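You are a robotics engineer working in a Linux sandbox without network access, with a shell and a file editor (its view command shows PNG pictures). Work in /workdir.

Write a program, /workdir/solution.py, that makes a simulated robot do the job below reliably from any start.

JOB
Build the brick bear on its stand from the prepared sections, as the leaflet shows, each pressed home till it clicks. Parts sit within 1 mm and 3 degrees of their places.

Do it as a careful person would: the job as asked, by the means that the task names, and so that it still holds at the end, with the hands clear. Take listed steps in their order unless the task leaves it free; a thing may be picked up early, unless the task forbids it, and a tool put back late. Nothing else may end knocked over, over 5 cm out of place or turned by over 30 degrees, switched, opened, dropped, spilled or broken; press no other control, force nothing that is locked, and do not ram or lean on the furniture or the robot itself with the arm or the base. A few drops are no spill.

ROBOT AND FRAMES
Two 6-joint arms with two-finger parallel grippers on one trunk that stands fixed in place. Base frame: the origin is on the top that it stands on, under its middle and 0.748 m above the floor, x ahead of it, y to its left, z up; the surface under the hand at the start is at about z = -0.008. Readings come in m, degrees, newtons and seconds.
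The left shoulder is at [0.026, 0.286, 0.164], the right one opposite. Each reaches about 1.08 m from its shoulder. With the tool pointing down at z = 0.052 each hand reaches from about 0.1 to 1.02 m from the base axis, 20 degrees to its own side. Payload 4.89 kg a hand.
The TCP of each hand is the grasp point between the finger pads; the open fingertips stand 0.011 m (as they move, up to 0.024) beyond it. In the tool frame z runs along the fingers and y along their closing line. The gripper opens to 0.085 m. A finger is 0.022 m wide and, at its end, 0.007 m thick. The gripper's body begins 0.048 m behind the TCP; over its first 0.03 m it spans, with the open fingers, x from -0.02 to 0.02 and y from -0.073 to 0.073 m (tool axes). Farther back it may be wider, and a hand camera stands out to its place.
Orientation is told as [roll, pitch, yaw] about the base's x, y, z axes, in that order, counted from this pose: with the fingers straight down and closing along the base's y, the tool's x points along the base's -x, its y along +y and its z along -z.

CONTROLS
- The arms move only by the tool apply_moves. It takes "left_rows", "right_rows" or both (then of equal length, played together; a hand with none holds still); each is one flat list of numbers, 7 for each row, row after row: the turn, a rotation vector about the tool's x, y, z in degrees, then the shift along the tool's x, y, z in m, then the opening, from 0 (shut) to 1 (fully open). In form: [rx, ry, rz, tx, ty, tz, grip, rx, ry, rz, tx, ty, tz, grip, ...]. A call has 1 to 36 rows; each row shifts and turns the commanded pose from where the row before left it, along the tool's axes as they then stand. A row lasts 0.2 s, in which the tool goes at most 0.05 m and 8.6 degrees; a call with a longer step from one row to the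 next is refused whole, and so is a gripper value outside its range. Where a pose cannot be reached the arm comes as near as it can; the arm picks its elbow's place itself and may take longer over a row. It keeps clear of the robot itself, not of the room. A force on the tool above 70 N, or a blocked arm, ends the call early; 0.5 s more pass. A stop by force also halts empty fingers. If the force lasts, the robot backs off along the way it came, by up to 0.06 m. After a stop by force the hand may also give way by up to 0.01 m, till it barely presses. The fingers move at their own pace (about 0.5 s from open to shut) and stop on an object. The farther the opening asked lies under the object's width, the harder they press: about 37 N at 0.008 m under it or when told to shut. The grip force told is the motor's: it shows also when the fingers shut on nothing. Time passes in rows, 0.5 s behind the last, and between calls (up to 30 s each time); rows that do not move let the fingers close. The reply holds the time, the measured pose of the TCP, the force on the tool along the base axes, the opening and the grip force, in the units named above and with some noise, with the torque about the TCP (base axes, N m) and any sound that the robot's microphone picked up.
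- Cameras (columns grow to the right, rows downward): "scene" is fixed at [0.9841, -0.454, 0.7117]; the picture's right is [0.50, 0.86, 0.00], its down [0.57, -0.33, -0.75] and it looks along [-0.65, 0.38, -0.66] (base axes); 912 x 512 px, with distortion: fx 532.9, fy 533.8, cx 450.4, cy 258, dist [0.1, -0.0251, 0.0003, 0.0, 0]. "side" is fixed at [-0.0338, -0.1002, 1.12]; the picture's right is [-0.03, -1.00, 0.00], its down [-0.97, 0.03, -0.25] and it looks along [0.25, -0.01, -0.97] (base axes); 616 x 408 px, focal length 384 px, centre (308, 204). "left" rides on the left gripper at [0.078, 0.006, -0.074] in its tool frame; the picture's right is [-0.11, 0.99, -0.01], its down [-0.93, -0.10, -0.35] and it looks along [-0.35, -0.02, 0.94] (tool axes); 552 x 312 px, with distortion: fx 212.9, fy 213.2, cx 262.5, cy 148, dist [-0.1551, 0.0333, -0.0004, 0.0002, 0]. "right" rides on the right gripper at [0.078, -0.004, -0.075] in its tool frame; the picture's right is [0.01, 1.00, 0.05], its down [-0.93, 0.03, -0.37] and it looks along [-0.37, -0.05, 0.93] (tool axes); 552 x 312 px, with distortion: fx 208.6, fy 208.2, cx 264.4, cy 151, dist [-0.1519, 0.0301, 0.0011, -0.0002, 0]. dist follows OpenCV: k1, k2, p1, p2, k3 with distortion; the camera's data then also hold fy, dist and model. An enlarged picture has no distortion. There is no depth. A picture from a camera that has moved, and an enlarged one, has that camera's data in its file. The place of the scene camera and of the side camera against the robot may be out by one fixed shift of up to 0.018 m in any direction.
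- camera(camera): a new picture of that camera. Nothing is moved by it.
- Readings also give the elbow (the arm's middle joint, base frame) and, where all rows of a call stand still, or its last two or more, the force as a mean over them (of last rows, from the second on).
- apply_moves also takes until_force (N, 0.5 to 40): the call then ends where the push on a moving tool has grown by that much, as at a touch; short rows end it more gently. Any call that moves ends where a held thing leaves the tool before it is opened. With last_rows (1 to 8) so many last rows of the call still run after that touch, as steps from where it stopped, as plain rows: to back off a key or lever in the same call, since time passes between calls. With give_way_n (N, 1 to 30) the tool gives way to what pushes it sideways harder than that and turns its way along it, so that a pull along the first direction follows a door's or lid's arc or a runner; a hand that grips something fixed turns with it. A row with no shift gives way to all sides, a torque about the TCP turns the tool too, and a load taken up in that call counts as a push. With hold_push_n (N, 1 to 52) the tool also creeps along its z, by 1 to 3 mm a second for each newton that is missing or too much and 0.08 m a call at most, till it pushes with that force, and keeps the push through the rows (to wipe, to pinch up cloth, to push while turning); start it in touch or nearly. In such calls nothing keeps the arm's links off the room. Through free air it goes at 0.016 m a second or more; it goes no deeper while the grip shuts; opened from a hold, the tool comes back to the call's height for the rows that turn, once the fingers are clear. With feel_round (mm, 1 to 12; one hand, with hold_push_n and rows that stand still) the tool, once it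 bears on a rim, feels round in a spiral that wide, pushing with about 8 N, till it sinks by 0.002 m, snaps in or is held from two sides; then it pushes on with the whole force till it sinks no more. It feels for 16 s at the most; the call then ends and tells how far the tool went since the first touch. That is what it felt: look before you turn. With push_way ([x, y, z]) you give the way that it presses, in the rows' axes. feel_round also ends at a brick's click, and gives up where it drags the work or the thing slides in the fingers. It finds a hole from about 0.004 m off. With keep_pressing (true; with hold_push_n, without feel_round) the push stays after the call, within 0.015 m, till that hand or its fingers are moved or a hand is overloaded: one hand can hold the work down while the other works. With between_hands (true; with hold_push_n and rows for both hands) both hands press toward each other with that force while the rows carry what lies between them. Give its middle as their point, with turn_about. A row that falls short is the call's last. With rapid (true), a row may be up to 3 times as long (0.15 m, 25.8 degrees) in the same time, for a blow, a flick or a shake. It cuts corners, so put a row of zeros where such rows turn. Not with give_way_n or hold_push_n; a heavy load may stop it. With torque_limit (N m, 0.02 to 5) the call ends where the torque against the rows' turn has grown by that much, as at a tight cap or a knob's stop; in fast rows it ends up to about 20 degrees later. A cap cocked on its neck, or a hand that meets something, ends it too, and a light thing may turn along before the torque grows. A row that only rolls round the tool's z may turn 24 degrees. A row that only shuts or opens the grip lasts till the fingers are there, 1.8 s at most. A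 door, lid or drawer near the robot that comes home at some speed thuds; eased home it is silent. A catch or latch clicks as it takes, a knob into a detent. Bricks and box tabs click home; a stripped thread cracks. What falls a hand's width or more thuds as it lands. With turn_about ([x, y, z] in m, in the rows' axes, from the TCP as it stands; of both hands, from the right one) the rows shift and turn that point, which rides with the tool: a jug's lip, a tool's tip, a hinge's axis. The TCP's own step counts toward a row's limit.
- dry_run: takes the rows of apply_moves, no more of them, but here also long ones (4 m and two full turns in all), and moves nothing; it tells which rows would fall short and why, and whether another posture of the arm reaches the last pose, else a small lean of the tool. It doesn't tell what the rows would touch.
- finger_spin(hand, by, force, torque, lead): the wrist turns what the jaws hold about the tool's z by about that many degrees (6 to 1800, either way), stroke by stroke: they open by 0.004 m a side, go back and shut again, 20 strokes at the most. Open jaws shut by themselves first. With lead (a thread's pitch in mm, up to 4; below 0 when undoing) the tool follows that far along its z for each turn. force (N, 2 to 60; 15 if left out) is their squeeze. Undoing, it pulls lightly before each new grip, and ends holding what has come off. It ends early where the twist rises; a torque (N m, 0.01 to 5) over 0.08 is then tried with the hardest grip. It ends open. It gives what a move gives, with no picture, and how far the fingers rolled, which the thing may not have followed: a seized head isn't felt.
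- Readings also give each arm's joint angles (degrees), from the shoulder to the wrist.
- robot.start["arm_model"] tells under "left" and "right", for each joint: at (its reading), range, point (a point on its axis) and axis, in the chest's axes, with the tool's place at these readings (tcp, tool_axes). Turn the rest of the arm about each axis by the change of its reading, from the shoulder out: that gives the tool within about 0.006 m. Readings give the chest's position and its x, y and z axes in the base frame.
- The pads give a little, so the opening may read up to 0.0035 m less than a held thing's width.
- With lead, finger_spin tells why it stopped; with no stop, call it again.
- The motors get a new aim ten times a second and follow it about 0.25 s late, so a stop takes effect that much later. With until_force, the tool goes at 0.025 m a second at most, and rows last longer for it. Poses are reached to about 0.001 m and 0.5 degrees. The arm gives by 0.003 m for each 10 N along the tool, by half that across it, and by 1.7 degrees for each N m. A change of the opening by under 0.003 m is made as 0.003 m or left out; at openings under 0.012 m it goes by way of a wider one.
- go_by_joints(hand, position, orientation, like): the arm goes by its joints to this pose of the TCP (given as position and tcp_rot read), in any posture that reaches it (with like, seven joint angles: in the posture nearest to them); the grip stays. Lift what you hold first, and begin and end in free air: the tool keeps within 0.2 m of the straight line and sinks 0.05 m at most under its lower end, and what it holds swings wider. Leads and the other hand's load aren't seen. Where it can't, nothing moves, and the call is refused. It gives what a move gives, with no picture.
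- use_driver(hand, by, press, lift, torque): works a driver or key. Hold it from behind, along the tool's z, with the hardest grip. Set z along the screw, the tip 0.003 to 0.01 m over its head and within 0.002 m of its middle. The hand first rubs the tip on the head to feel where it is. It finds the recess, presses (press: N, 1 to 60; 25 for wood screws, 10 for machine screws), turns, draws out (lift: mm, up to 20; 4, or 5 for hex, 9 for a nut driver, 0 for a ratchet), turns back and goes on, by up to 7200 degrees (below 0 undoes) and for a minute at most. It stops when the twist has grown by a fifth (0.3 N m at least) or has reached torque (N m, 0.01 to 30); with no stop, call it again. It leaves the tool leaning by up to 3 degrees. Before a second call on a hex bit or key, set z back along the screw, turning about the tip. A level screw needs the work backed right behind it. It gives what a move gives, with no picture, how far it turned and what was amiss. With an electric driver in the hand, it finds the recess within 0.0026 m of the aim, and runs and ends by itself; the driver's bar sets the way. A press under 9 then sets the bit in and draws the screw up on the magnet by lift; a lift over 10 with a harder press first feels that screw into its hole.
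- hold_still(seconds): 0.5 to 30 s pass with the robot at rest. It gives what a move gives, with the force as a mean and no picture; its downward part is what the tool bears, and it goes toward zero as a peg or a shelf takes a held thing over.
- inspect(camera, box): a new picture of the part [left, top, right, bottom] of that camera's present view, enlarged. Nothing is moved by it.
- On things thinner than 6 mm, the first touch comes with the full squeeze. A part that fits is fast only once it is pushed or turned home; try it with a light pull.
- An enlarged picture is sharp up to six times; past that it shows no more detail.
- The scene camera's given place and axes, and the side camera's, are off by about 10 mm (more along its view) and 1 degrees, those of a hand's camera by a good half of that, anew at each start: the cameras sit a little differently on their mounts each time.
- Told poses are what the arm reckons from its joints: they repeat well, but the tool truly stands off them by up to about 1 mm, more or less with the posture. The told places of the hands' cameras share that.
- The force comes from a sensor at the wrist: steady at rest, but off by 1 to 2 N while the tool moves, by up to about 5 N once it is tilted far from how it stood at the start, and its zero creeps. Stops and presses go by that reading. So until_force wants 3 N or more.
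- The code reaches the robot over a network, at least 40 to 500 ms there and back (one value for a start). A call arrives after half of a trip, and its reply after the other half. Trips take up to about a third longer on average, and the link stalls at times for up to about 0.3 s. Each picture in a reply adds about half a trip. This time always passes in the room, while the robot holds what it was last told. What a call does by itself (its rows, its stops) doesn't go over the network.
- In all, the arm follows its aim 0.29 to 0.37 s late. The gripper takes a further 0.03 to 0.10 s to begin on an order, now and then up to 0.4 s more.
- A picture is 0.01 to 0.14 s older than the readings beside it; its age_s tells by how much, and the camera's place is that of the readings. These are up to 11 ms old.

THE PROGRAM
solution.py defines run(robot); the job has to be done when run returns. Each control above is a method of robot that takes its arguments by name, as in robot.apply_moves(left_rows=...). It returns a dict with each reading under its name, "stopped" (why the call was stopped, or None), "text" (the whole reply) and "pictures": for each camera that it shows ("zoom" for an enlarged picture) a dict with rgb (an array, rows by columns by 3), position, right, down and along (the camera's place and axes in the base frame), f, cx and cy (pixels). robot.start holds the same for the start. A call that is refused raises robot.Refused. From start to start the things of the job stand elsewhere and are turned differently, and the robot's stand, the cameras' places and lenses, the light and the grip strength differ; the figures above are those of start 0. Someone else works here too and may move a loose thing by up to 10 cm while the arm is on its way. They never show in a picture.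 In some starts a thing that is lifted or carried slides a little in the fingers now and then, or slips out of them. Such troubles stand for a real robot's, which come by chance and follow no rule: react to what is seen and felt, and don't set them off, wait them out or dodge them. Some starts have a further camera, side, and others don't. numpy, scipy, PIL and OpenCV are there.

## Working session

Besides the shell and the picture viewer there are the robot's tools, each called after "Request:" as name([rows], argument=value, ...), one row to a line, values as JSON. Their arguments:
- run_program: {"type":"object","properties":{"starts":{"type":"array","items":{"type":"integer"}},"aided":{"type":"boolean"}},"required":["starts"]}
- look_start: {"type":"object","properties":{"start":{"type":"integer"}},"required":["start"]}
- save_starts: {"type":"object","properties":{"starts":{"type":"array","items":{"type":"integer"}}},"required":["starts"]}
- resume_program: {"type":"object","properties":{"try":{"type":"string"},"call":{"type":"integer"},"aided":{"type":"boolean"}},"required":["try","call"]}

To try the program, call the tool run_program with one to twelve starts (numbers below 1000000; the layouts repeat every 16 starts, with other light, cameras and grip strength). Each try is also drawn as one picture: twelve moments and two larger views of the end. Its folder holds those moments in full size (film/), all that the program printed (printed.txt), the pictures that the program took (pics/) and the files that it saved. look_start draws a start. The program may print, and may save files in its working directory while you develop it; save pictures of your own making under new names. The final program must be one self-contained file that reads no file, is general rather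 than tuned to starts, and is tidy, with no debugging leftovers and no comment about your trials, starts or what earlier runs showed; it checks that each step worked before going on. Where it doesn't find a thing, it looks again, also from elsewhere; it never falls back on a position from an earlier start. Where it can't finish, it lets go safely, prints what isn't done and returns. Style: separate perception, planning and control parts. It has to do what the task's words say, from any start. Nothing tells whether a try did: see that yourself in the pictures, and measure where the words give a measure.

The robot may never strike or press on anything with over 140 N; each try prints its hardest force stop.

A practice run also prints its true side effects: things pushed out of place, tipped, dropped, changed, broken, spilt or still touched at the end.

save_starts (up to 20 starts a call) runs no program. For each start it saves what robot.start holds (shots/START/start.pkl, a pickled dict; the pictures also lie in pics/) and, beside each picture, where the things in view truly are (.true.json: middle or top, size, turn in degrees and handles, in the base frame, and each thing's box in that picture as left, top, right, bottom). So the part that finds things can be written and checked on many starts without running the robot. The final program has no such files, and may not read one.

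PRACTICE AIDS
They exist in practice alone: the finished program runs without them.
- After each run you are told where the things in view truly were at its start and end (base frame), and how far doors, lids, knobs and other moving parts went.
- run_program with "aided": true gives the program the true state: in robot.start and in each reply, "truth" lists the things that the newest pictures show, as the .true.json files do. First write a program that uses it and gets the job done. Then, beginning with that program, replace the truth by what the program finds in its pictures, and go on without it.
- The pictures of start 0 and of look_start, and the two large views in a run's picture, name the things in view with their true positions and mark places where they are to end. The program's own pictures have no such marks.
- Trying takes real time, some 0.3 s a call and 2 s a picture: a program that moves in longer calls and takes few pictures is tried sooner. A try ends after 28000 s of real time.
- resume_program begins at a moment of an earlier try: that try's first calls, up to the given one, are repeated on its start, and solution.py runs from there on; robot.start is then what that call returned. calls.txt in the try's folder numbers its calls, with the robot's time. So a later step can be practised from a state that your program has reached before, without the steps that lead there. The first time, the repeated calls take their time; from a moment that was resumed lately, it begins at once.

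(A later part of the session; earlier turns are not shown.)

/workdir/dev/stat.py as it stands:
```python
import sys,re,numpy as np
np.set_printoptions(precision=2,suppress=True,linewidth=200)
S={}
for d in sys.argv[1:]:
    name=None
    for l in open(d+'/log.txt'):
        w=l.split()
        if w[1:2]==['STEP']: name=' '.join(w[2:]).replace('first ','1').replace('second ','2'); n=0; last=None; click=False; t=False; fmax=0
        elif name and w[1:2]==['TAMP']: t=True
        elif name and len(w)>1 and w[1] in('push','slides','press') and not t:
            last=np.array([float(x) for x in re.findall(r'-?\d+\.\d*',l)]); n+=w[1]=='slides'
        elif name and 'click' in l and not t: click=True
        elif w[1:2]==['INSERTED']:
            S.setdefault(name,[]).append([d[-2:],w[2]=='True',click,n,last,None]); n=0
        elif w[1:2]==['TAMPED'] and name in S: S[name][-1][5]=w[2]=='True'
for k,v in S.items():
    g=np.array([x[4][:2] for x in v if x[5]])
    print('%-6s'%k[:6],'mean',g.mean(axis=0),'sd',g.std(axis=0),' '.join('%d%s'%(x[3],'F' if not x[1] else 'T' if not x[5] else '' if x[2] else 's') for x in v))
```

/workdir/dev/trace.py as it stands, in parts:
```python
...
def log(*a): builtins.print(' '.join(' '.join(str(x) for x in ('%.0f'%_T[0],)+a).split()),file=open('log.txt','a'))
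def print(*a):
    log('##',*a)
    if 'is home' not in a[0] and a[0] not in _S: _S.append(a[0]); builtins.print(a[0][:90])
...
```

Request:
run_program(starts=[96,97,98,99,100,101,102,103,104,105,106,107])

```text
start 96: the program ran to its end; ended at 1449 s after 989 calls; force stops 0; side effects: none; picture: runs/035_start96/film.png
truly, at the start (base frame, m): weighted stand middle [0.253, -0.107, 0.001], turned -91.0 degrees; brick bear boot middle [0.292, -0.001, 0.005], turned 31.0 degrees; brick bear boot middle [0.141, 0.273, 0.005], turned -129.0 degrees; brick bear leg middle [0.099, -0.002, 0.002], turned -150.0 degrees; brick bear leg middle [0.256, -0.298, 0.002], turned -48.0 degrees; brick bear hip piece middle [0.52, -0.386, 0.002], turned 130.0 degrees; brick bear chest piece middle [0.425, 0.262, 0.005], turned -111.0 degrees; brick bear scarf middle [0.186, -0.328, -0.001], turned -162.0 degrees; brick bear arm middle [0.156, -0.191, 0.011], turned -95.0 degrees; brick bear arm middle [0.412, -0.174, 0.011], turned -149.0 degrees; brick bear head middle [0.406, 0.061, 0.015], turned -105.0 degrees; brick bear ear middle [0.244, 0.053, 0.001], turned 119.0 degrees; brick bear ear middle [0.285, -0.238, 0.001], turned -129.0 degrees; brick bear hat middle [0.072, -0.263, 0.005], turned -34.0 degrees; leaflet middle [0.574, -0.025, 0.118], turned -92.0 degrees
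truly, at the end (base frame, m): weighted stand middle [0.253, -0.107, 0.001], turned -91.0 degrees; brick bear boot middle [0.245, -0.083, 0.021], turned -91.0 degrees; brick bear boot middle [0.245, -0.131, 0.021], turned -91.0 degrees; brick bear leg middle [0.253, -0.083, 0.044], turned 89.0 degrees; brick bear leg middle [0.253, -0.131, 0.044], turned -1.0 degrees; brick bear hip piece middle [0.253, -0.107, 0.063], turned -91.0 degrees; brick bear chest piece middle [0.253, -0.107, 0.085], turned -91.0 degrees; brick bear scarf middle [0.249, -0.107, 0.105], turned -91.0 degrees; brick bear arm middle [0.253, -0.147, 0.117], turned -91.0 degrees; brick bear arm middle [0.254, -0.067, 0.117], turned 89.0 degrees; brick bear head middle [0.249, -0.107, 0.133], turned -91.0 degrees; brick bear ear middle [0.254, -0.079, 0.165], turned 89.0 degrees; brick bear ear middle [0.253, -0.135, 0.165], turned -91.0 degrees; brick bear hat middle [0.254, -0.107, 0.168], turned -91.0 degrees
The bear is built.

start 97: the program ran to its end; ended at 1564 s after 1015 calls; force stops 0; side effects: none; picture: runs/035_start97/film.png
truly, at the start (base frame, m): weighted stand middle [0.325, -0.065, 0.006], turned 173.0 degrees; brick bear boot middle [0.239, 0.37, 0.011], turned 47.0 degrees; brick bear boot middle [0.418, -0.179, 0.011], turned 16.0 degrees; brick bear leg middle [0.336, -0.188, 0.008], turned -116.0 degrees; brick bear leg middle [0.373, -0.393, 0.008], turned 119.0 degrees; brick bear hip piece middle [0.239, 0.12, 0.008], turned -153.0 degrees; brick bear chest piece middle [0.373, 0.27, 0.011], turned 109.0 degrees; brick bear scarf middle [0.229, -0.189, 0.004], turned 98.0 degrees; brick bear arm middle [0.424, 0.046, 0.016], turned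 -54.0 degrees; brick bear arm middle [0.31, 0.254, 0.016], turned -148.0 degrees; brick bear head middle [0.168, -0.04, 0.02], turned 54.0 degrees; brick bear ear middle [0.564, 0.261, 0.007], turned 174.0 degrees; brick bear ear middle [0.356, -0.281, 0.007], turned 137.0 degrees; brick bear hat middle [0.424, 0.143, 0.01], turned -30.0 degrees; leaflet middle [0.604, -0.033, 0.132], turned -93.0 degrees
truly, at the end (base frame, m): weighted stand middle [0.325, -0.065, 0.006], turned 172.0 degrees; brick bear boot middle [0.35, -0.06, 0.027], turned 172.0 degrees; brick bear boot middle [0.302, -0.054, 0.027], turned 172.0 degrees; brick bear leg middle [0.349, -0.068, 0.049], turned -8.0 degrees; brick bear leg middle [0.301, -0.062, 0.049], turned 172.0 degrees; brick bear hip piece middle [0.325, -0.065, 0.068], turned 172.0 degrees; brick bear chest piece middle [0.325, -0.065, 0.091], turned 172.0 degrees; brick bear scarf middle [0.326, -0.061, 0.11], turned 172.0 degrees; brick bear arm middle [0.365, -0.071, 0.122], turned -8.0 degrees; brick bear arm middle [0.285, -0.06, 0.122], turned 173.0 degrees; brick bear head middle [0.326, -0.062, 0.139], turned 172.0 degrees; brick bear ear middle [0.297, -0.062, 0.17], turned 172.0 degrees; brick bear ear middle [0.353, -0.069, 0.17], turned 172.0 degrees; brick bear hat middle [0.325, -0.066, 0.173], turned 173.0 degrees
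Setback: the fingers did not close well on the leg.
Setback: the leg is not where it was.
Setback: the arm slid in the fingers.
The bear is built.

start 98: the program ran to its end; ended at 1428 s after 894 calls; force stops 0; side effects: none; picture: runs/035_start98/film.png
truly, at the start (base frame, m): weighted stand middle [0.246, 0.157, 0.009], turned 17.0 degrees; brick bear boot middle [0.303, -0.381, 0.014], turned 30.0 degrees; brick bear boot middle [0.444, -0.275, 0.014], turned -145.0 degrees; brick bear leg middle [0.395, 0.356, 0.01], turned 127.0 degrees; brick bear leg middle [0.48, 0.199, 0.01], turned 88.0 degrees; brick bear hip piece middle [0.466, 0.125, 0.01], turned 146.0 degrees; brick bear chest piece middle [0.389, -0.12, 0.014], turned 153.0 degrees; brick bear scarf middle [0.342, -0.277, 0.007], turned 156.0 degrees; brick bear arm middle [0.28, 0.033, 0.019], turned -125.0 degrees; brick bear arm middle [0.476, 0.262, 0.019], turned -39.0 degrees; brick bear head middle [0.406, -0.017, 0.023], turned -89.0 degrees; brick bear ear middle [0.397, 0.186, 0.01], turned -20.0 degrees; brick bear ear middle [0.248, -0.04, 0.01], turned 92.0 degrees; brick bear hat middle [0.337, 0.277, 0.013], turned -29.0 degrees; leaflet middle [0.66, -0.031, 0.124], turned -85.0 degrees
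truly, at the end (base frame, m): weighted stand middle [0.247, 0.157, 0.009], turned 17.0 degrees; brick bear boot middle [0.272, 0.156, 0.03], turned 17.0 degrees; brick bear boot middle [0.226, 0.142, 0.03], turned 17.0 degrees; brick bear leg middle [0.224, 0.15, 0.052], turned 17.0 degrees; brick bear leg middle [0.27, 0.164, 0.052], turned -163.0 degrees; brick bear hip piece middle [0.247, 0.157, 0.071], turned 17.0 degrees; brick bear chest piece middle [0.247, 0.157, 0.094], turned 17.0 degrees; brick bear scarf middle [0.248, 0.153, 0.113], turned 17.0 degrees; brick bear arm middle [0.208, 0.145, 0.125], turned -163.0 degrees; brick bear arm middle [0.285, 0.169, 0.125], turned 17.0 degrees; brick bear head middle [0.248, 0.153, 0.142], turned 17.0 degrees; brick bear ear middle [0.274, 0.165, 0.173], turned 17.0 degrees; brick bear ear middle [0.22, 0.149, 0.173], turned 17.0 degrees; brick bear hat middle [0.247, 0.157, 0.176], turned -163.0 degrees
The bear is built.

start 99: the program ran to its end; ended at 1860 s after 1048 calls; force stops 0; side effects: none; picture: runs/035_start99/film.png
truly, at the start (base frame, m): weighted stand middle [0.191, -0.125, 0.0], turned 169.0 degrees; brick bear boot middle [0.172, -0.21, 0.004], turned 83.0 degrees; brick bear boot middle [0.392, -0.057, 0.004], turned 53.0 degrees; brick bear leg middle [0.386, -0.204, 0.001], turned 23.0 degrees; brick bear leg middle [0.277, 0.052, 0.001], turned 12.0 degrees; brick bear hip piece middle [0.182, -0.393, 0.001], turned -173.0 degrees; brick bear chest piece middle [0.25, 0.34, 0.004], turned -100.0 degrees; brick bear scarf middle [0.436, 0.284, -0.002], turned 6.0 degrees; brick bear arm middle [0.435, -0.018, 0.01], turned 91.0 degrees; brick bear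 arm middle [0.369, 0.01, 0.01], turned 7.0 degrees; brick bear head middle [0.468, 0.162, 0.014], turned -71.0 degrees; brick bear ear middle [0.143, -0.3, 0.0], turned -156.0 degrees; brick bear ear middle [0.329, -0.113, 0.0], turned 111.0 degrees; brick bear hat middle [0.214, 0.034, 0.004], turned -64.0 degrees; leaflet middle [0.64, -0.125, 0.119], turned -91.0 degrees
truly, at the end (base frame, m): weighted stand middle [0.191, -0.125, 0.0], turned 169.0 degrees; brick bear boot middle [0.169, -0.112, 0.02], turned 169.0 degrees; brick bear boot middle [0.216, -0.122, 0.02], turned 169.0 degrees; brick bear leg middle [0.168, -0.12, 0.043], turned 79.0 degrees; brick bear leg middle [0.215, -0.13, 0.043], turned 79.0 degrees; brick bear hip piece middle [0.191, -0.125, 0.062], turned 169.0 degrees; brick bear chest piece middle [0.191, -0.125, 0.084], turned 169.0 degrees; brick bear scarf middle [0.192, -0.121, 0.104], turned 169.0 degrees; brick bear arm middle [0.152, -0.117, 0.116], turned 169.0 degrees; brick bear arm middle [0.23, -0.132, 0.116], turned -11.0 degrees; brick bear head middle [0.192, -0.121, 0.132], turned 169.0 degrees; brick bear ear middle [0.164, -0.119, 0.164], turned -11.0 degrees; brick bear ear middle [0.219, -0.13, 0.164], turned 169.0 degrees; brick bear hat middle [0.191, -0.124, 0.167], turned -11.0 degrees
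Setback: the hip piece slid in the fingers.
Setback: the chest piece slid in the fingers.
Setback: the left arm was stopped: stopped in row 5 (left hand): the held thing left the t
Setback: the left arm was stopped: stopped in row 7 (left hand): the held thing left the t
The bear is built.

start 100: the program ran to its end; ended at 1518 s after 920 calls; force stops 0; side effects: none; picture: runs/035_start100/film.png
truly, at the start (base frame, m): weighted stand middle [0.398, -0.3, 0.0], turned -174.0 degrees; brick bear boot middle [0.377, 0.142, 0.005], turned -12.0 degrees; brick bear boot middle [0.164, -0.043, 0.005], turned -134.0 degrees; brick bear leg middle [0.211, -0.223, 0.001], turned 79.0 degrees; brick bear leg middle [0.213, -0.084, 0.001], turned -163.0 degrees; brick bear hip piece middle [0.292, -0.104, 0.001], turned -40.0 degrees; brick bear chest piece middle [0.354, 0.019, 0.005], turned 14.0 degrees; brick bear scarf middle [0.277, -0.414, -0.002], turned 19.0 degrees; brick bear arm middle [0.243, 0.027, 0.01], turned 76.0 degrees; brick bear arm middle [0.404, 0.252, 0.01], turned -115.0 degrees; brick bear head middle [0.252, 0.192, 0.014], turned -26.0 degrees; brick bear ear middle [0.285, 0.349, 0.001], turned 54.0 degrees; brick bear hat middle [0.485, -0.025, 0.004], turned 66.0 degrees; leaflet middle [0.623, -0.036, 0.129], turned -89.0 degrees
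truly, at the end (base frame, m): weighted stand middle [0.396, -0.299, 0.0], turned -174.0 degrees; brick bear boot middle [0.372, -0.294, 0.021], turned -174.0 degrees; brick bear boot middle [0.419, -0.289, 0.021], turned -174.0 degrees; brick bear leg middle [0.42, -0.297, 0.043], turned 96.0 degrees; brick bear leg middle [0.372, -0.302, 0.043], turned -174.0 degrees; brick bear hip piece middle [0.396, -0.299, 0.062], turned -174.0 degrees; brick bear chest piece middle [0.396, -0.299, 0.085], turned -174.0 degrees; brick bear scarf middle [0.396, -0.295, 0.104], turned -174.0 degrees; brick bear arm middle [0.436, -0.295, 0.116], turned 6.0 degrees; brick bear arm middle [0.356, -0.303, 0.116], turned -174.0 degrees; brick bear head middle [0.396, -0.295, 0.133], turned -174.0 degrees; brick bear ear middle [0.368, -0.302, 0.164], turned -174.0 degrees; brick bear ear middle [0.424, -0.296, 0.164], turned 6.0 degrees; brick bear hat middle [0.396, -0.299, 0.167], turned 96.0 degrees
The bear is built.

start 101: the program ran to its end; ended at 1434 s after 971 calls; force stops 0; side effects: none; picture: runs/035_start101/film.png
truly, at the start (base frame, m): weighted stand middle [0.355, 0.076, 0.002], turned -85.0 degrees; brick bear boot middle [0.478, 0.335, 0.007], turned 86.0 degrees; brick bear boot middle [0.361, 0.353, 0.007], turned -1.0 degrees; brick bear leg middle [0.262, 0.289, 0.003], turned 155.0 degrees; brick bear leg middle [0.164, -0.081, 0.003], turned -15.0 degrees; brick bear hip piece middle [0.346, 0.231, 0.003], turned 77.0 degrees; brick bear chest piece middle [0.503, 0.244, 0.007], turned 176.0 degrees; brick bear scarf middle [0.317, -0.179, 0.0], turned 92.0 degrees; brick bear arm middle [0.325, -0.107, 0.012],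 turned 49.0 degrees; brick bear arm middle [0.252, -0.015, 0.012], turned 141.0 degrees; brick bear head middle [0.177, 0.085, 0.016], turned 81.0 degrees; brick bear ear middle [0.212, 0.246, 0.003], turned 139.0 degrees; brick bear ear middle [0.402, -0.166, 0.003], turned -164.0 degrees; brick bear hat middle [0.343, -0.25, 0.006], turned -121.0 degrees; leaflet middle [0.625, -0.023, 0.13], turned -93.0 degrees
truly, at the end (base frame, m): weighted stand middle [0.356, 0.076, 0.002], turned -85.0 degrees; brick bear boot middle [0.346, 0.099, 0.023], turned -85.0 degrees; brick bear boot middle [0.35, 0.051, 0.023], turned -85.0 degrees; brick bear leg middle [0.358, 0.052, 0.045], turned 95.0 degrees; brick bear leg middle [0.354, 0.1, 0.045], turned 5.0 degrees; brick bear hip piece middle [0.356, 0.076, 0.064], turned -85.0 degrees; brick bear chest piece middle [0.356, 0.076, 0.087], turned -85.0 degrees; brick bear scarf middle [0.352, 0.076, 0.106], turned -85.0 degrees; brick bear arm middle [0.36, 0.036, 0.118], turned -85.0 degrees; brick bear arm middle [0.353, 0.116, 0.118], turned 95.0 degrees; brick bear head middle [0.352, 0.076, 0.135], turned -85.0 degrees; brick bear ear middle [0.359, 0.048, 0.166], turned -85.0 degrees; brick bear ear middle [0.354, 0.104, 0.166], turned -85.0 degrees; brick bear hat middle [0.356, 0.076, 0.169], turned 5.0 degrees
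Setback: the fingers did not close well on the leg.
Setback: the leg is not where it was.
Setback: the leg slid in the fingers.
Setback: the right arm was stopped: stopped in row 5 (right hand): the held thing left the
Setback: the arm lies otherwise than was planned for.
The bear is built.

start 102: the program ran to its end; ended at 1307 s after 892 calls; force stops 0; side effects: none; picture: runs/035_start102/film.png
truly, at the start (base frame, m): weighted stand middle [0.335, -0.011, 0.004], turned -178.0 degrees; brick bear boot middle [0.129, 0.255, 0.008], turned -109.0 degrees; brick bear boot middle [0.48, -0.154, 0.008], turned 175.0 degrees; brick bear leg middle [0.192, -0.331, 0.005], turned -175.0 degrees; brick bear leg middle [0.393, -0.165, 0.005], turned 178.0 degrees; brick bear hip piece middle [0.411, -0.339, 0.005], turned -34.0 degrees; brick bear chest piece middle [0.492, 0.078, 0.008], turned 165.0 degrees; brick bear scarf middle [0.482, -0.011, 0.002], turned 158.0 degrees; brick bear arm middle [0.319, 0.109, 0.014], turned 124.0 degrees; brick bear arm middle [0.189, 0.19, 0.014], turned -92.0 degrees; brick bear head middle [0.399, 0.218, 0.018], turned -178.0 degrees; brick bear ear middle [0.434, 0.404, 0.004], turned -77.0 degrees; brick bear ear middle [0.277, 0.068, 0.004], turned -154.0 degrees; brick bear hat middle [0.39, 0.324, 0.008], turned 31.0 degrees; leaflet middle [0.648, 0.097, 0.126], turned -90.0 degrees
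truly, at the end (base frame, m): weighted stand middle [0.335, -0.011, 0.004], turned -178.0 degrees; brick bear boot middle [0.31, -0.004, 0.024], turned -178.0 degrees; brick bear boot middle [0.358, -0.002, 0.024], turned -178.0 degrees; brick bear leg middle [0.311, -0.012, 0.047], turned -178.0 degrees; brick bear leg middle [0.359, -0.01, 0.047], turned -178.0 degrees; brick bear hip piece middle [0.335, -0.011, 0.066], turned -178.0 degrees; brick bear chest piece middle [0.335, -0.011, 0.088], turned -178.0 degrees; brick bear scarf middle [0.334, -0.006, 0.108], turned -178.0 degrees; brick bear arm middle [0.375, -0.009, 0.12], turned 2.0 degrees; brick bear arm middle [0.295, -0.012, 0.12], turned -178.0 degrees; brick bear head middle [0.334, -0.006, 0.136], turned -178.0 degrees; brick bear ear middle [0.307, -0.011, 0.168], turned 2.0 degrees; brick bear ear middle [0.363, -0.009, 0.168], turned 2.0 degrees; brick bear hat middle [0.335, -0.01, 0.171], turned 2.0 degrees
The bear is built.

start 103: the program ran to its end; ended at 1240 s after 867 calls; force stops 0; side effects: none; picture: runs/035_start103/film.png
truly, at the start (base frame, m): weighted stand middle [0.318, 0.004, 0.005], turned -103.0 degrees; brick bear boot middle [0.217, 0.172, 0.009], turned 62.0 degrees; brick bear boot middle [0.393, 0.238, 0.009], turned 8.0 degrees; brick bear leg middle [0.338, 0.352, 0.006], turned -145.0 degrees; brick bear leg middle [0.438, -0.152, 0.006], turned -23.0 degrees; brick bear hip piece middle [0.309, -0.29, 0.006], turned -47.0 degrees; brick bear chest piece middle [0.503, 0.14, 0.009], turned -67.0 degrees; brick bear scarf middle [0.251, -0.138, 0.003], turned 43.0 degrees; brick bear arm middle [0.256, 0.449, 0.015], turned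 -103.0 degrees; brick bear arm middle [0.281, 0.169, 0.015], turned 144.0 degrees; brick bear head middle [0.44, -0.036, 0.019], turned 125.0 degrees; brick bear ear middle [0.429, 0.082, 0.005], turned -3.0 degrees; brick bear ear middle [0.513, -0.276, 0.005], turned 21.0 degrees; brick bear hat middle [0.346, -0.179, 0.009], turned -81.0 degrees; leaflet middle [0.656, -0.011, 0.125], turned -93.0 degrees
truly, at the end (base frame, m): weighted stand middle [0.318, 0.004, 0.005], turned -103.0 degrees; brick bear boot middle [0.304, -0.017, 0.025], turned -103.0 degrees; brick bear boot middle [0.315, 0.029, 0.025], turned -103.0 degrees; brick bear leg middle [0.312, -0.019, 0.048], turned -103.0 degrees; brick bear leg middle [0.323, 0.028, 0.048], turned 77.0 degrees; brick bear hip piece middle [0.318, 0.004, 0.067], turned -103.0 degrees; brick bear chest piece middle [0.317, 0.004, 0.089], turned -103.0 degrees; brick bear scarf middle [0.314, 0.005, 0.109], turned -103.0 degrees; brick bear arm middle [0.308, -0.035, 0.121], turned -103.0 degrees; brick bear arm middle [0.326, 0.043, 0.121], turned 77.0 degrees; brick bear head middle [0.313, 0.005, 0.137], turned -103.0 degrees; brick bear ear middle [0.324, 0.031, 0.169], turned 77.0 degrees; brick bear ear middle [0.311, -0.023, 0.168], turned -103.0 degrees; brick bear hat middle [0.317, 0.004, 0.172], turned 77.0 degrees
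The bear is built.

start 104: the program ran to its end; ended at 1689 s after 1028 calls; force stops 0; side effects: none; picture: runs/035_start104/film.png
truly, at the start (base frame, m): weighted stand middle [0.183, -0.139, 0.0], turned 130.0 degrees; brick bear boot middle [0.524, 0.272, 0.005], turned 91.0 degrees; brick bear boot middle [0.342, -0.198, 0.005], turned 27.0 degrees; brick bear leg middle [0.298, 0.232, 0.002], turned 3.0 degrees; brick bear leg middle [0.378, 0.058, 0.002], turned 39.0 degrees; brick bear hip piece middle [0.485, -0.213, 0.002], turned -80.0 degrees; brick bear chest piece middle [0.264, 0.054, 0.005], turned -158.0 degrees; brick bear scarf middle [0.113, -0.289, -0.002], turned -57.0 degrees; brick bear arm middle [0.299, -0.139, 0.01], turned 20.0 degrees; brick bear arm middle [0.17, -0.023, 0.01], turned -34.0 degrees; brick bear head middle [0.357, 0.15, 0.014], turned 95.0 degrees; brick bear ear middle [0.323, -0.361, 0.001], turned 65.0 degrees; brick bear ear middle [0.377, -0.136, 0.001], turned 67.0 degrees; brick bear hat middle [0.458, -0.329, 0.004], turned 146.0 degrees; leaflet middle [0.678, -0.115, 0.131], turned -89.0 degrees
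truly, at the end (base frame, m): weighted stand middle [0.183, -0.138, 0.0], turned 129.0 degrees; brick bear boot middle [0.205, -0.151, 0.021], turned 129.0 degrees; brick bear boot middle [0.174, -0.114, 0.021], turned 129.0 degrees; brick bear leg middle [0.168, -0.119, 0.043], turned -51.0 degrees; brick bear leg middle [0.199, -0.156, 0.043], turned 39.0 degrees; brick bear hip piece middle [0.183, -0.138, 0.062], turned 129.0 degrees; brick bear chest piece middle [0.183, -0.138, 0.085], turned 129.0 degrees; brick bear scarf middle [0.187, -0.135, 0.104], turned 129.0 degrees; brick bear arm middle [0.158, -0.107, 0.116], turned 129.0 degrees; brick bear arm middle [0.209, -0.169, 0.116], turned -51.0 degrees; brick bear head middle [0.187, -0.135, 0.133], turned 129.0 degrees; brick bear ear middle [0.201, -0.159, 0.164], turned 129.0 degrees; brick bear ear middle [0.166, -0.116, 0.164], turned 129.0 degrees; brick bear hat middle [0.184, -0.138, 0.167], turned 39.0 degrees
Setback: the ear is not where it was.
Setback: the hip piece slid in the fingers.
Setback: the left arm was stopped: stopped in row 6 (left hand): the held thing left the t
The bear is built.

start 105: the program ran to its end; ended at 1515 s after 956 calls; force stops 0; side effects: none; picture: runs/035_start105/film.png
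truly, at the start (base frame, m): weighted stand middle [0.163, 0.121, 0.003], turned 76.0 degrees; brick bear boot middle [0.208, -0.027, 0.008], turned 53.0 degrees; brick bear boot middle [0.332, 0.277, 0.008], turned 4.0 degrees; brick bear leg middle [0.366, 0.151, 0.004], turned 10.0 degrees; brick bear leg middle [0.414, -0.044, 0.004], turned 23.0 degrees; brick bear hip piece middle [0.423, 0.362, 0.004], turned 74.0 degrees; brick bear chest piece middle [0.442, 0.076, 0.008], turned -92.0 degrees; brick bear scarf middle [0.215, -0.202, 0.001], turned 106.0 degrees; brick bear arm middle [0.38, 0.292, 0.013], turned -119.0 degrees; brick bear arm middle [0.152, 0.29, 0.013], turned -92.0 degrees; brick bear head middle [0.298, 0.058, 0.017], turned 173.0 degrees; brick bear ear middle [0.297, 0.141, 0.004], turned -95.0 degrees; brick bear ear middle [0.321, -0.247, 0.004], turned -86.0 degrees; brick bear hat middle [0.213, 0.34, 0.007], turned -161.0 degrees; leaflet middle [0.66, 0.03, 0.13], turned -94.0 degrees
truly, at the end (base frame, m): weighted stand middle [0.163, 0.12, 0.003], turned 76.0 degrees; brick bear boot middle [0.165, 0.095, 0.024], turned 76.0 degrees; brick bear boot middle [0.176, 0.142, 0.024], turned 76.0 degrees; brick bear leg middle [0.169, 0.144, 0.046], turned 76.0 degrees; brick bear leg middle [0.157, 0.097, 0.046], turned 76.0 degrees; brick bear hip piece middle [0.163, 0.12, 0.065], turned 76.0 degrees; brick bear chest piece middle [0.163, 0.12, 0.088], turned 76.0 degrees; brick bear scarf middle [0.167, 0.119, 0.107], turned 76.0 degrees; brick bear arm middle [0.153, 0.082, 0.119], turned -104.0 degrees; brick bear arm middle [0.173, 0.159, 0.119], turned 76.0 degrees; brick bear head middle [0.167, 0.119, 0.136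], turned 76.0 degrees; brick bear ear middle [0.156, 0.093, 0.167], turned -104.0 degrees; brick bear ear middle [0.17, 0.148, 0.167], turned 76.0 degrees; brick bear hat middle [0.163, 0.12, 0.17], turned -14.0 degrees
Setback: the right arm was stopped: stopped in row 8 (right hand): the held thing left the
Setback: the arm slid in the fingers.
The bear is built.

start 106: the program ran to its end; ended at 1405 s after 895 calls; force stops 0; side effects: none; picture: runs/035_start106/film.png
truly, at the start (base frame, m): weighted stand middle [0.35, 0.216, 0.004], turned -159.0 degrees; brick bear boot middle [0.411, 0.041, 0.008], turned 174.0 degrees; brick bear boot middle [0.25, 0.463, 0.008], turned -176.0 degrees; brick bear leg middle [0.327, -0.004, 0.005], turned 0.0 degrees; brick bear leg middle [0.244, 0.166, 0.005], turned 169.0 degrees; brick bear hip piece middle [0.201, 0.038, 0.005], turned -77.0 degrees; brick bear chest piece middle [0.395, -0.084, 0.008], turned -93.0 degrees; brick bear scarf middle [0.437, -0.197, 0.002], turned -172.0 degrees; brick bear arm middle [0.323, 0.357, 0.014], turned 161.0 degrees; brick bear arm middle [0.277, 0.057, 0.014], turned -144.0 degrees; brick bear head middle [0.074, 0.154, 0.018], turned -37.0 degrees; brick bear ear middle [0.317, 0.111, 0.004], turned 90.0 degrees; brick bear ear middle [0.345, -0.278, 0.004], turned -124.0 degrees; brick bear hat middle [0.465, 0.151, 0.008], turned -174.0 degrees; leaflet middle [0.632, 0.109, 0.129], turned -96.0 degrees
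truly, at the end (base frame, m): weighted stand middle [0.35, 0.217, 0.004], turned -160.0 degrees; brick bear boot middle [0.369, 0.233, 0.024], turned -160.0 degrees; brick bear boot middle [0.324, 0.216, 0.024], turned -160.0 degrees; brick bear leg middle [0.372, 0.225, 0.047], turned 20.0 degrees; brick bear leg middle [0.327, 0.208, 0.047], turned -160.0 degrees; brick bear hip piece middle [0.35, 0.217, 0.066], turned -160.0 degrees; brick bear chest piece middle [0.35, 0.216, 0.088], turned -160.0 degrees; brick bear scarf middle [0.348, 0.22, 0.108], turned -160.0 degrees; brick bear arm middle [0.312, 0.202, 0.12], turned -160.0 degrees; brick bear arm middle [0.387, 0.23, 0.12], turned 20.0 degrees; brick bear head middle [0.348, 0.22, 0.137], turned -160.0 degrees; brick bear ear middle [0.376, 0.226, 0.168], turned 21.0 degrees; brick bear ear middle [0.323, 0.206, 0.168], turned -160.0 degrees; brick bear hat middle [0.35, 0.216, 0.171], turned -160.0 degrees
Setback: the leg is not where it was.
The bear is built.

start 107: the program ran to its end; ended at 1621 s after 942 calls; force stops 0; side effects: none; picture: runs/035_start107/film.png
truly, at the start (base frame, m): weighted stand middle [0.123, 0.242, 0.005], turned 162.0 degrees; brick bear boot middle [0.331, 0.077, 0.01], turned 33.0 degrees; brick bear boot middle [0.394, -0.325, 0.01], turned 31.0 degrees; brick bear leg middle [0.231, -0.011, 0.007], turned -119.0 degrees; brick bear leg middle [0.383, -0.2, 0.007], turned 101.0 degrees; brick bear hip piece middle [0.431, -0.042, 0.007], turned 79.0 degrees; brick bear chest piece middle [0.439, 0.232, 0.01], turned 2.0 degrees; brick bear scarf middle [0.3, -0.104, 0.004], turned 56.0 degrees; brick bear arm middle [0.307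, -0.018, 0.016], turned 158.0 degrees; brick bear arm middle [0.243, 0.38, 0.016], turned -13.0 degrees; brick bear head middle [0.288, 0.176, 0.02], turned -14.0 degrees; brick bear ear middle [0.382, 0.308, 0.006], turned 3.0 degrees; brick bear ear middle [0.13, 0.109, 0.006], turned -163.0 degrees; brick bear hat middle [0.223, -0.132, 0.009], turned -89.0 degrees; leaflet middle [0.618, 0.068, 0.129], turned -86.0 degrees
truly, at the end (base frame, m): weighted stand middle [0.123, 0.242, 0.005], turned 162.0 degrees; brick bear boot middle [0.148, 0.242, 0.026], turned 162.0 degrees; brick bear boot middle [0.103, 0.257, 0.026], turned 162.0 degrees; brick bear leg middle [0.146, 0.234, 0.049], turned 162.0 degrees; brick bear leg middle [0.1, 0.249, 0.049], turned 72.0 degrees; brick bear hip piece middle [0.123, 0.241, 0.068], turned 162.0 degrees; brick bear chest piece middle [0.123, 0.241, 0.09], turned 162.0 degrees; brick bear scarf middle [0.124, 0.245, 0.109], turned 162.0 degrees; brick bear arm middle [0.161, 0.229, 0.121], turned -18.0 degrees; brick bear arm middle [0.085, 0.254, 0.121], turned 162.0 degrees; brick bear head middle [0.124, 0.245, 0.138], turned 162.0 degrees; brick bear ear middle [0.096, 0.25, 0.169], turned 162.0 degrees; brick bear ear middle [0.15, 0.233, 0.169], turned 162.0 degrees; brick bear hat middle [0.123, 0.241, 0.173], turned -108.0 degrees
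The bear is built.
```

```bash
cd /workdir && rm -rf bak/src035 && cp -r src bak/src035 && cat > dev/pops.py <<'E'
import sys
for d in sys.argv[1:]:
    out=[];c=p=0;cur='';name=''
    for l in open(d+'/log.txt',errors='ignore'):
        w=l.split()
        if w[1:2]==['!']:
            for x in l.replace(',',' ').split():
                if x=='click': c+=1; cur+='c'
                if x=='pop': p+=1; cur+='P'
                if x=='thud': cur+='T'
        elif w[1:2]==['TAMP']: cur+='|'
        elif 'is home' in l: out.append(cur); cur=''
    print(d[5:],'net',c-p,' '.join(out),cur)
E
python3 dev/pops.py runs/035* runs/029* runs/032* runs/033*; python3 dev/stat.py runs/035*
```

```text
035_start100 net 13 c| c| c| c| c| c| c| c| c| c| c| c| c| 
035_start101 net 13 c| c| c| c| c| c| c| c| c| c| c| c| c| 
035_start102 net 13 c| c| c| c| c| c| c| c| c| c| c| c| c| 
035_start103 net 13 c| c| c| c| c| c| c| c| c| c| c| c| c| 
035_start104 net 13 c| c| c| c| c| c| c| c| c| c| c| c| c| 
035_start105 net 13 c| c| c| c| c| c| c| c| PPcccP|c Pcc| c| c| c| 
035_start106 net 13 c| c| c| c| c| c| c| c| c| c| c| c| c| 
035_start107 net 13 c| cP|c c| c|P c|c c| c| c| c| c| c| c| c| 
035_start96 net 13 c| c| c| c| c| c| c| c| c| c| c| c| c| 
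035_start97 net 13 c| c| c| c| c| c| c| c| c| c| c| c| c| 
035_start98 net 13 c| c| c| c| c| |c c| c| c| c| c| c| c| 
035_start99 net 13 c| c| c| c| c| c| c| c| c| c| Tc| c| c| 
029_start17 net 13 c| c| c| c| c| c| c| c| c| c| c| c| c| 
029_start18 net 13 |c c| c| c| c| c| c| c| c| c| c| c| c| 
029_start21 net 13 c| c| c| c| c| c| c| c| c| c| c| c| c| 
029_start24 net 13 c| c| c| c| c| T|c c| c| c| c| c| c| c| 
029_start26 net 13 c| c| c| c| c| c| c| c| c| c| c| c| c| 
029_start28 net 13 c| c| c| c| c| c| c| |c |c c| c| c| |c| 
029_start29 net 13 c| c| c| c| c| c| c| c| c| c| c| c| c| 
029_start3 net 13 c| c| c| c| c| c| c| c| c| c| c| c| PPccc| 
029_start30 net 13 c| c| c| c| c| c| c| c| c| Tc| c| c| c| 
029_start31 net 12 c| c| c| c| c| |c |c c| c| c| c| c| Pc| 
029_start71 net 13 c| c| c| c| c| c| c| c| c| c| c| c| c| 
032_start0 net 10 c| c| c| c| c| c| c| c| c| Pc| c| 
032_start1 net 13 c| c| c| c| c| c| c| c| c| c| c| c| c| 
032_start2 net 13 c| c| c| c| c| c| |c c| c| |c c| c| c| 
032_start4 net 13 c| c| c| c| c| c| c| c| c| c| c| c| Pcc| ||
032_start5 net 0  
032_start6 net 11 c| c| c| Pcc| |c c| c| c| c| c| c| 
032_start8 net 13 c| c| c| c| |c |c c| c| c| c| c| c| c| 
032_start9 net 6 c| c| c| c| c| c| 
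033_start0 net 6 c| c| c| c| c| c| 
033_start10 net 13 cP|c c| c| c| c| c| c| c| c| c| c| c| c| 
033_start11 net 13 c| c| c| c| c| c| c| c| c| c| c| c| c| 
033_start3 net 3 c| c| c| c| c| PPT
033_start5 net 12 c| c| c| c| c| |c c| c| c| Pc| |c c| c| 
033_start6 net 13 c| c| c| c| c| c| c| c| c| c| c| c| c| 
033_start7 net 0  
033_start9 net 13 c| c| c| c| c| c| c| c| c| c| c| c| c| 
1boot  mean [0.18 0.09] sd [0.3  0.18] 1 1 2 1 7 1 0 2 1 6 2 0
2boot  mean [-0.   -0.08] sd [0.26 0.3 ] 8 1 0 1 0 0 0 0 0 0 1 4
1leg   mean [0.25 0.01] sd [0.5  0.21] 2 2 0 1 5 2 1 2 8 2 4 0
2leg   mean [ 0.5  -0.12] sd [0.25 0.28] 2 0 2 2 3 2 3 1 3 8 2 1
hip pi mean [ 0.18 -0.15] sd [0.33 0.35] 1 1 1 2 1 0 2 0 2 5 2 2
chest  mean [0.21 0.01] sd [0.38 0.28] 4 4 1 1 6 2 2 0 2 2 1s 3
scarf  mean [ 0.09 -0.13] sd [0.18 0.28] 7 5 2 2 2 3 2 2 3 8 2 2
1arm   mean [-0.05  0.13] sd [0.26 0.27] 4 3 3 6 6 0 3 3 2 3 2 3
2arm   mean [-0.01  0.04] sd [0.31 0.32] 3 3 3 3 3 10 3 3 3 1 7 6
head   mean [-0.17  0.08] sd [0.46 0.41] 2 3 2 2 3 2 1 2 2 1 2 2
1ear   mean [-0.01  0.02] sd [0.47 0.37] 1 2 1 0 12 2 8 0 1 8 0 0
2ear   mean [ 0.02 -0.08] sd [0.45 0.4 ] 1 0 2 2 0 5 1 2 8 0 0 3
hat    mean [0.07 0.2 ] sd [0.46 0.46] 0 1 2 1 8 5 1 5 6 6 7 1
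```

View /workdir/runs/035_start99/film.png

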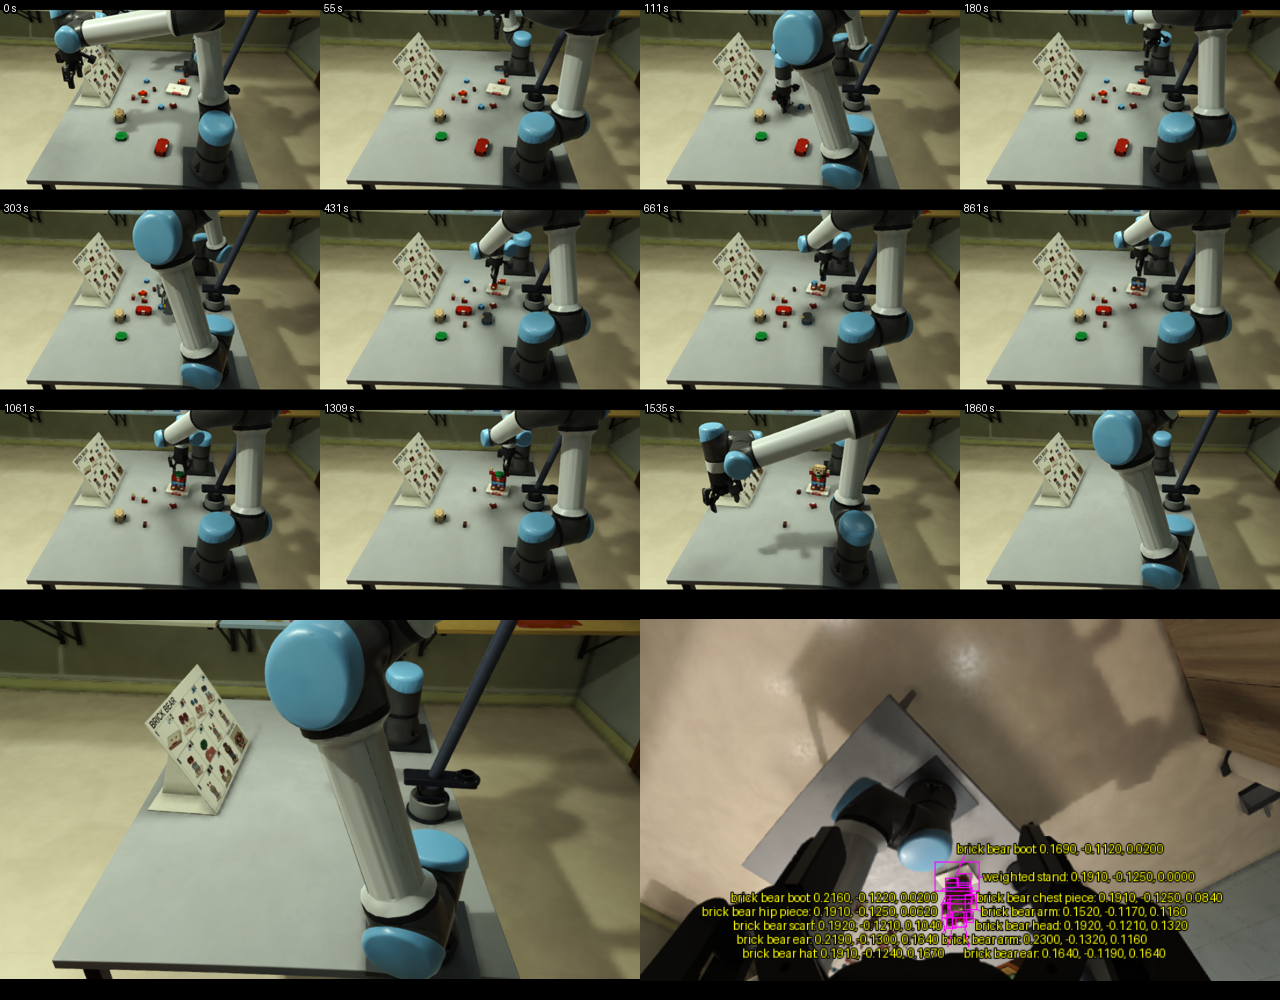

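```bash
cd /workdir && for r in 033_start5 032_start0; do echo == $r; n=$(grep -an " pop" runs/$r/log.txt | head -1 | cut -d: -f1); sed -n "$((n-9)),$((n+9))p" runs/$r/log.txt | cut -c1-110; sed -n "$n,\$p" runs/$r/log.txt | awk '/TAMPED/{print; exit} /click|pop|INSERTED|TAMP|Setback/{print}' | cut -c1-100;  sed -n "$n,\$p" runs/$r/log.txt | grep -a -m1 -B3 TAMPED | cut -c1-100; done
```

```text
== 033_start5
1477 ## The second arm is home.
1477 STEP head
1483 id 96 [191.0, 85.0] 1 0 ('head', ([172.7, 86.4, -7.6], 81.3, 0.0), '0.79 2.87') true d1 t0
1483 PICK left head ([172.7, 86.4, -7.6], 81.3, 0.0) roll -50 lean 0 2
1489 id 97 [177.0, 75.0] 1 0 ('head', ([172.8, 86.5, -7.9], -98.6, 0.1), '0.78 2.92') true d9 t0
1507 inhand 98 [-0.36 0.13 -3.56 0.04 -0.22 0.05]
1507 ## Setback: the head slid in the fingers.
1509 inhand 99 [ 0.04 0. 0. -0.01 -0.03 0.03]
1509 putplan (([343.9, -101.0, 46.1], -90.0), 0, 0)
1512 ! left row 6 the held thing left the t pop [-0.7 0.2 0.9] [347.1, 2.4, 224.2]
1512 ## Setback: the left arm was stopped: stopped in row 6 (left hand): the held thing left the tool; the com
1516 SCAN ('left', ([343.2, 4.0, 279.9], -89.5, 180.0))
1516 spots 100 1
1516 id 101 [393.0, 119.0] 4 1 ('head', ([364.7, 56.7, 120.1], -94.5, 21.4), '0.86 2.64') true d2 t22
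1516 spots 102 0
1516 STEP head
1516 PICK left head ([364.7, 56.7, 120.1], -94.5, 21.4) roll -65 lean 5 0
1532 id 102 [349.0, -5.0] 1 1 ('head', ([364.4, 56.4, 120.3], -94.6, 21.8), '0.91 2.47') true d2 t22
1548 inhand 103 [-0.23 -0.16 -0.54 0.03 -0.03 0.14]
1512 ! left row 6 the held thing left the t pop [-0.7 0.2 0.9] [347.1, 2.4, 224.2]
1512 ## Setback: the left arm was stopped: stopped in row 6 (left hand): the held thing left the too
1649 ! left None click [-0.77 1.36 20.62]
1652 INSERTED True
1654 TAMP
1691 TAMPED True 0
1687 push [-0.18 -0.37 -0.5 ] [ 0.4 -0.4 0.13] [-0.52 -1.9 36.94]
1688 push [-0.12 -0.78 -0.7 ] [ 0.4 -0.4 0.13] [-1.74 -2.84 41.83]
1690 press [-0.04 0.12 -0.2 ] [-0.2 -0. 0.13] [-1.76 -2.43 7.15]
1691 TAMPED True 0
== 032_start0
1693 push [ 0.24 -0.13 0.1 ] [-0. -0.1 -0.27] [-1.81 0.31 16.22]
1694 press [ 0.34 -0.03 0.1 ] [-0.1 -0.1 -0.27] [-0.32 -0.15 3.71]
1696 TAMPED True 1
1696 ## The second arm is home.
1696 STEP head
1708 id 99 [392.0, 65.0] 1 0 ('head', ([410.2, 59.9, -8.2], -105.0, 0.0), '0.82 3.11') true d1 t0
1708 PICK left head ([410.2, 59.9, -8.2], -105.0, 0.0) roll -75 lean 0 2
1713 id 100 [402.0, 51.0] 1 0 ('head', ([409.7, 60.0, -8.1], -105.0, 0.1), '0.85 3.02') true d1 t0
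1723 DROP head [252.2, -157.6, 204.8] None
1729 ! left None pop [-0.34 -1.2 4.67]
1729 ## Setback: dropped on purpose.
1734 SCAN ('left', ([247.5, -157.1, 277.8], 88.6, 179.9))
1734 spots 101 1
1734 id 102 [525.0, -305.0] 4 1 ('head', ([520.4, -258.8, 28.9], -73.3, 112.6), '0.71 2.96') true d1 t113
1734 spots 103 0
1734 STEP head
1734 park left
1755 PICK right head ([520.4, -258.8, 28.9], -73.3, 112.6) roll 19 lean 35 0
1768 id 103 [529.0, -256.0] 1 1 ('head', ([521.0, -259.7, 28.9], -73.3, 112.6), '0.69 1.79') true d2 t113
1729 ! left None pop [-0.34 -1.2 4.67]
1729 ## Setback: dropped on purpose.
1782 ## Setback: the right arm has no free way.
1911 ! right None click [-0.96 -0.2 18.44]
1913 INSERTED True
1914 TAMP
1948 TAMPED True 0
1943 push [ 0.66 0.43 -0.6 ] [0.6 0.4 0.25] [ 1.35 -1.1 35.66]
1945 push [ 0.76 0.43 -0.7 ] [0.7 0.5 0.25] [ 2.08 -1.74 40.38]
1946 press [ 0.57 0.23 -0.2 ] [0.1 0.1 0.25] [1.08 0.69 4.59]
1948 TAMPED True 0
```

```bash
cd /workdir && for r in 035_start105 035_start107; do echo == $r; grep -a -B2 -A1 " pop" runs/$r/log.txt | cut -c1-100; done; sed -n 145,207p src/b_model.py
```

```text
== 035_start105
1080 slides [ 1.26 -0.31 2.83] [ 0.1 0.17 -0.1 ] [0.55 0.99 3.51]
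1082 slides [ 0.48 -0.09 2.53] [-0.2 0.27 0. ] [-0.44 -1.97 2.79]
1083 ! right None pop, pop [ 3.64 -0.39 4.05]
1083 slides [0.19 0.66 2.43] [-0.2 0.17 0. ] [-0.07 -3.37 3.3 ]
--
1088 press [0.38 0.3 1.23] [-0.2 0.17 0. ] [-0.13 -1.8 3.77]
1088 INSERTED True
1090 ! right None pop [0.18 0. 1.76]
1090 TAMP
--
1166 slides [0.1 0.01 1.45] [-0.24 0.29 -0.23] [-1.65 -1.03 3.6 ]
1168 slides [0.15 0.22 1.45] [-0.34 0.29 -0.23] [-2.51 -1.73 4.52]
1170 ! right None pop [ 1.33 -2.18 2.01]
1170 push [0.08 0.52 1.45] [-0.34 0.29 -0.33] [-2.09 -1.63 2.21]
== 035_start107
449 ! right None click [0.25 0.29 8.64]
449 push [-0.17 0.21 0.48] [-0.02 0.12 -0.11] [ 0.11 -0.52 8.76]
451 ! right None pop [-0.02 -0.98 3.21]
451 press [-0.14 0.12 0.48] [ 0.08 0.22 -0.11] [-0.03 0.77 3.33]
--
678 push [-0.09 -3.04 -0.5 ] [-1.1 0.11 -0.26] [-0.09 -1.41 32.63]
679 push [-0.15 -3.17 -0.5 ] [-0.9 0.2 -0.26] [-0.6 2. 35.58]
681 ! right None pop [1.54 3.67 4.77]
681 press [-0.08 -1.78 0.2 ] [-0.5 0.2 -0.26] [-0.51 -4.25 5.04]
def rounded(colour, width, depth, front=None):
    """A course without its four corner cells, with a front row of its own if one is given."""
    end = "." + colour * (width - 2) + "."
    return " ".join([end] + [colour * width] * (depth - 2) + [front or end])


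def make_stand():
    cells = np.full((3, 3, 1), COLOURS.index("w"))
    cells[1, 1, 0] = COLOURS.index("r")
    lines = [np.array(line) * MM for line in ((-64, -24, 24, 64), (-48, -46, -38, 48), (0, 16))]
    studs = [np.array((x, y, 16.8)) * MM for x in (-28, -20, 20, 28) for y in (-4, 4)]
    return Shape("stand", cells, lines, bevel=0.35 * MM, studs=studs)


STAND = make_stand()
BOOT = Shape.of_bricks("boot", ["wwww " * 5 + ".ww.", "rrrr " * 5 + ".rr.",
                                "rrrr " * 4 + "rwwr ....", "rrrr " * 4 + ".... ...."], back=2)
LEG = Shape.of_bricks("leg", [rounded("b", 4, 4)] * 3, back=2, symmetry=4)
HIP = Shape.of_bricks("hip piece", [rounded("b", 10, 6)] * 2 + [rounded("k", 10, 6, ".kkkookkk.")], back=3)
CHEST = Shape.of_bricks("chest piece", [rounded("r", 10, 6), rounded("r", 10, 6, ".rrrwwrrr.")] * 2, back=3)
SCARF = Shape.of_bricks("scarf", [rounded("g", 6, 6) + " ...gg.", rounded("g", 6, 6) + " ......"], back=3)
ARM = Shape.of_bricks("arm", ["rrrr rrrr"] * 2 + ["..rr ..rr"] * 2 + ["..ww ..ww", "..tt ..tt"], back=1)
HEAD = Shape.of_bricks("head", ["..tttt.. " + ".tttttt. " * 4 + "..tttt.. ........",
                                rounded("t", 8, 6, ".twwwwt.") + " ...ww...",
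                                rounded("t", 8, 6, ".twwwwt.") + " ...kk...",
                                rounded("t", 8, 6) + " ........",
                                rounded("t", 8, 6, ".tkttkt.") + " ........",
                                rounded("t", 8, 6) + " ........",
                                "........ " + rounded("t", 8, 4) + " ........ ........"], back=3)
EAR = Shape.of_bricks("ear", ["nnn nnn", "npn npn", "nnn nnn"], back=1, symmetry=2)
HAT = Shape.of_bricks("hat", ["wwww " * 4, "rrrr " * 4, rounded("r", 4, 4), ".... .ww. .ww. ...."],
                      back=2, symmetry=4)


@dataclass(eq=False)
class Step:
    """One section and its place on the stand."""
    name: str
    shape: Shape
    place: np.ndarray


def step(name, shape, studs_right, course, yaw=0):
    return Step(name, shape, frame((studs_right * PITCH, 0, STAND.high[2] + course * COURSE), turn("z", yaw)))


STEPS = [step("first boot", BOOT, -3, 0), step("second boot", BOOT, 3, 0),
         step("first leg", LEG, -3, 4), step("second leg", LEG, 3, 4),
         step("hip piece", HIP, 0, 7), step("chest piece", CHEST, 0, 10), step("scarf", SCARF, 0, 14),
         step("first arm", ARM, -5, 14, 180), step("second arm", ARM, 5, 14),
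         step("head", HEAD, 0, 16),
         step("first ear", EAR, -3.5, 23, 180), step("second ear", EAR, 3.5, 23),
         step("hat", HAT, 0, 23)]
# Turns after which a section looks much the same, though it would then sit the wrong way round.
MISTAKABLE = {HIP: (180,), CHEST: (180,), HEAD: (180,), SCARF: (90, 180, 270)}
# The sections that look much the same upside down, with the size in studs of the socket in their underside.
SOCKETS = {LEG: (2, 2), CHEST: (4, 2), SCARF: (4, 2), EAR: (3, 2)}


def bear_after(count):
    """The stand with the sections of the first steps on it."""
    return Assembly(STAND.members + [(step.shape, step.place) for step in STEPS[:count]])
```

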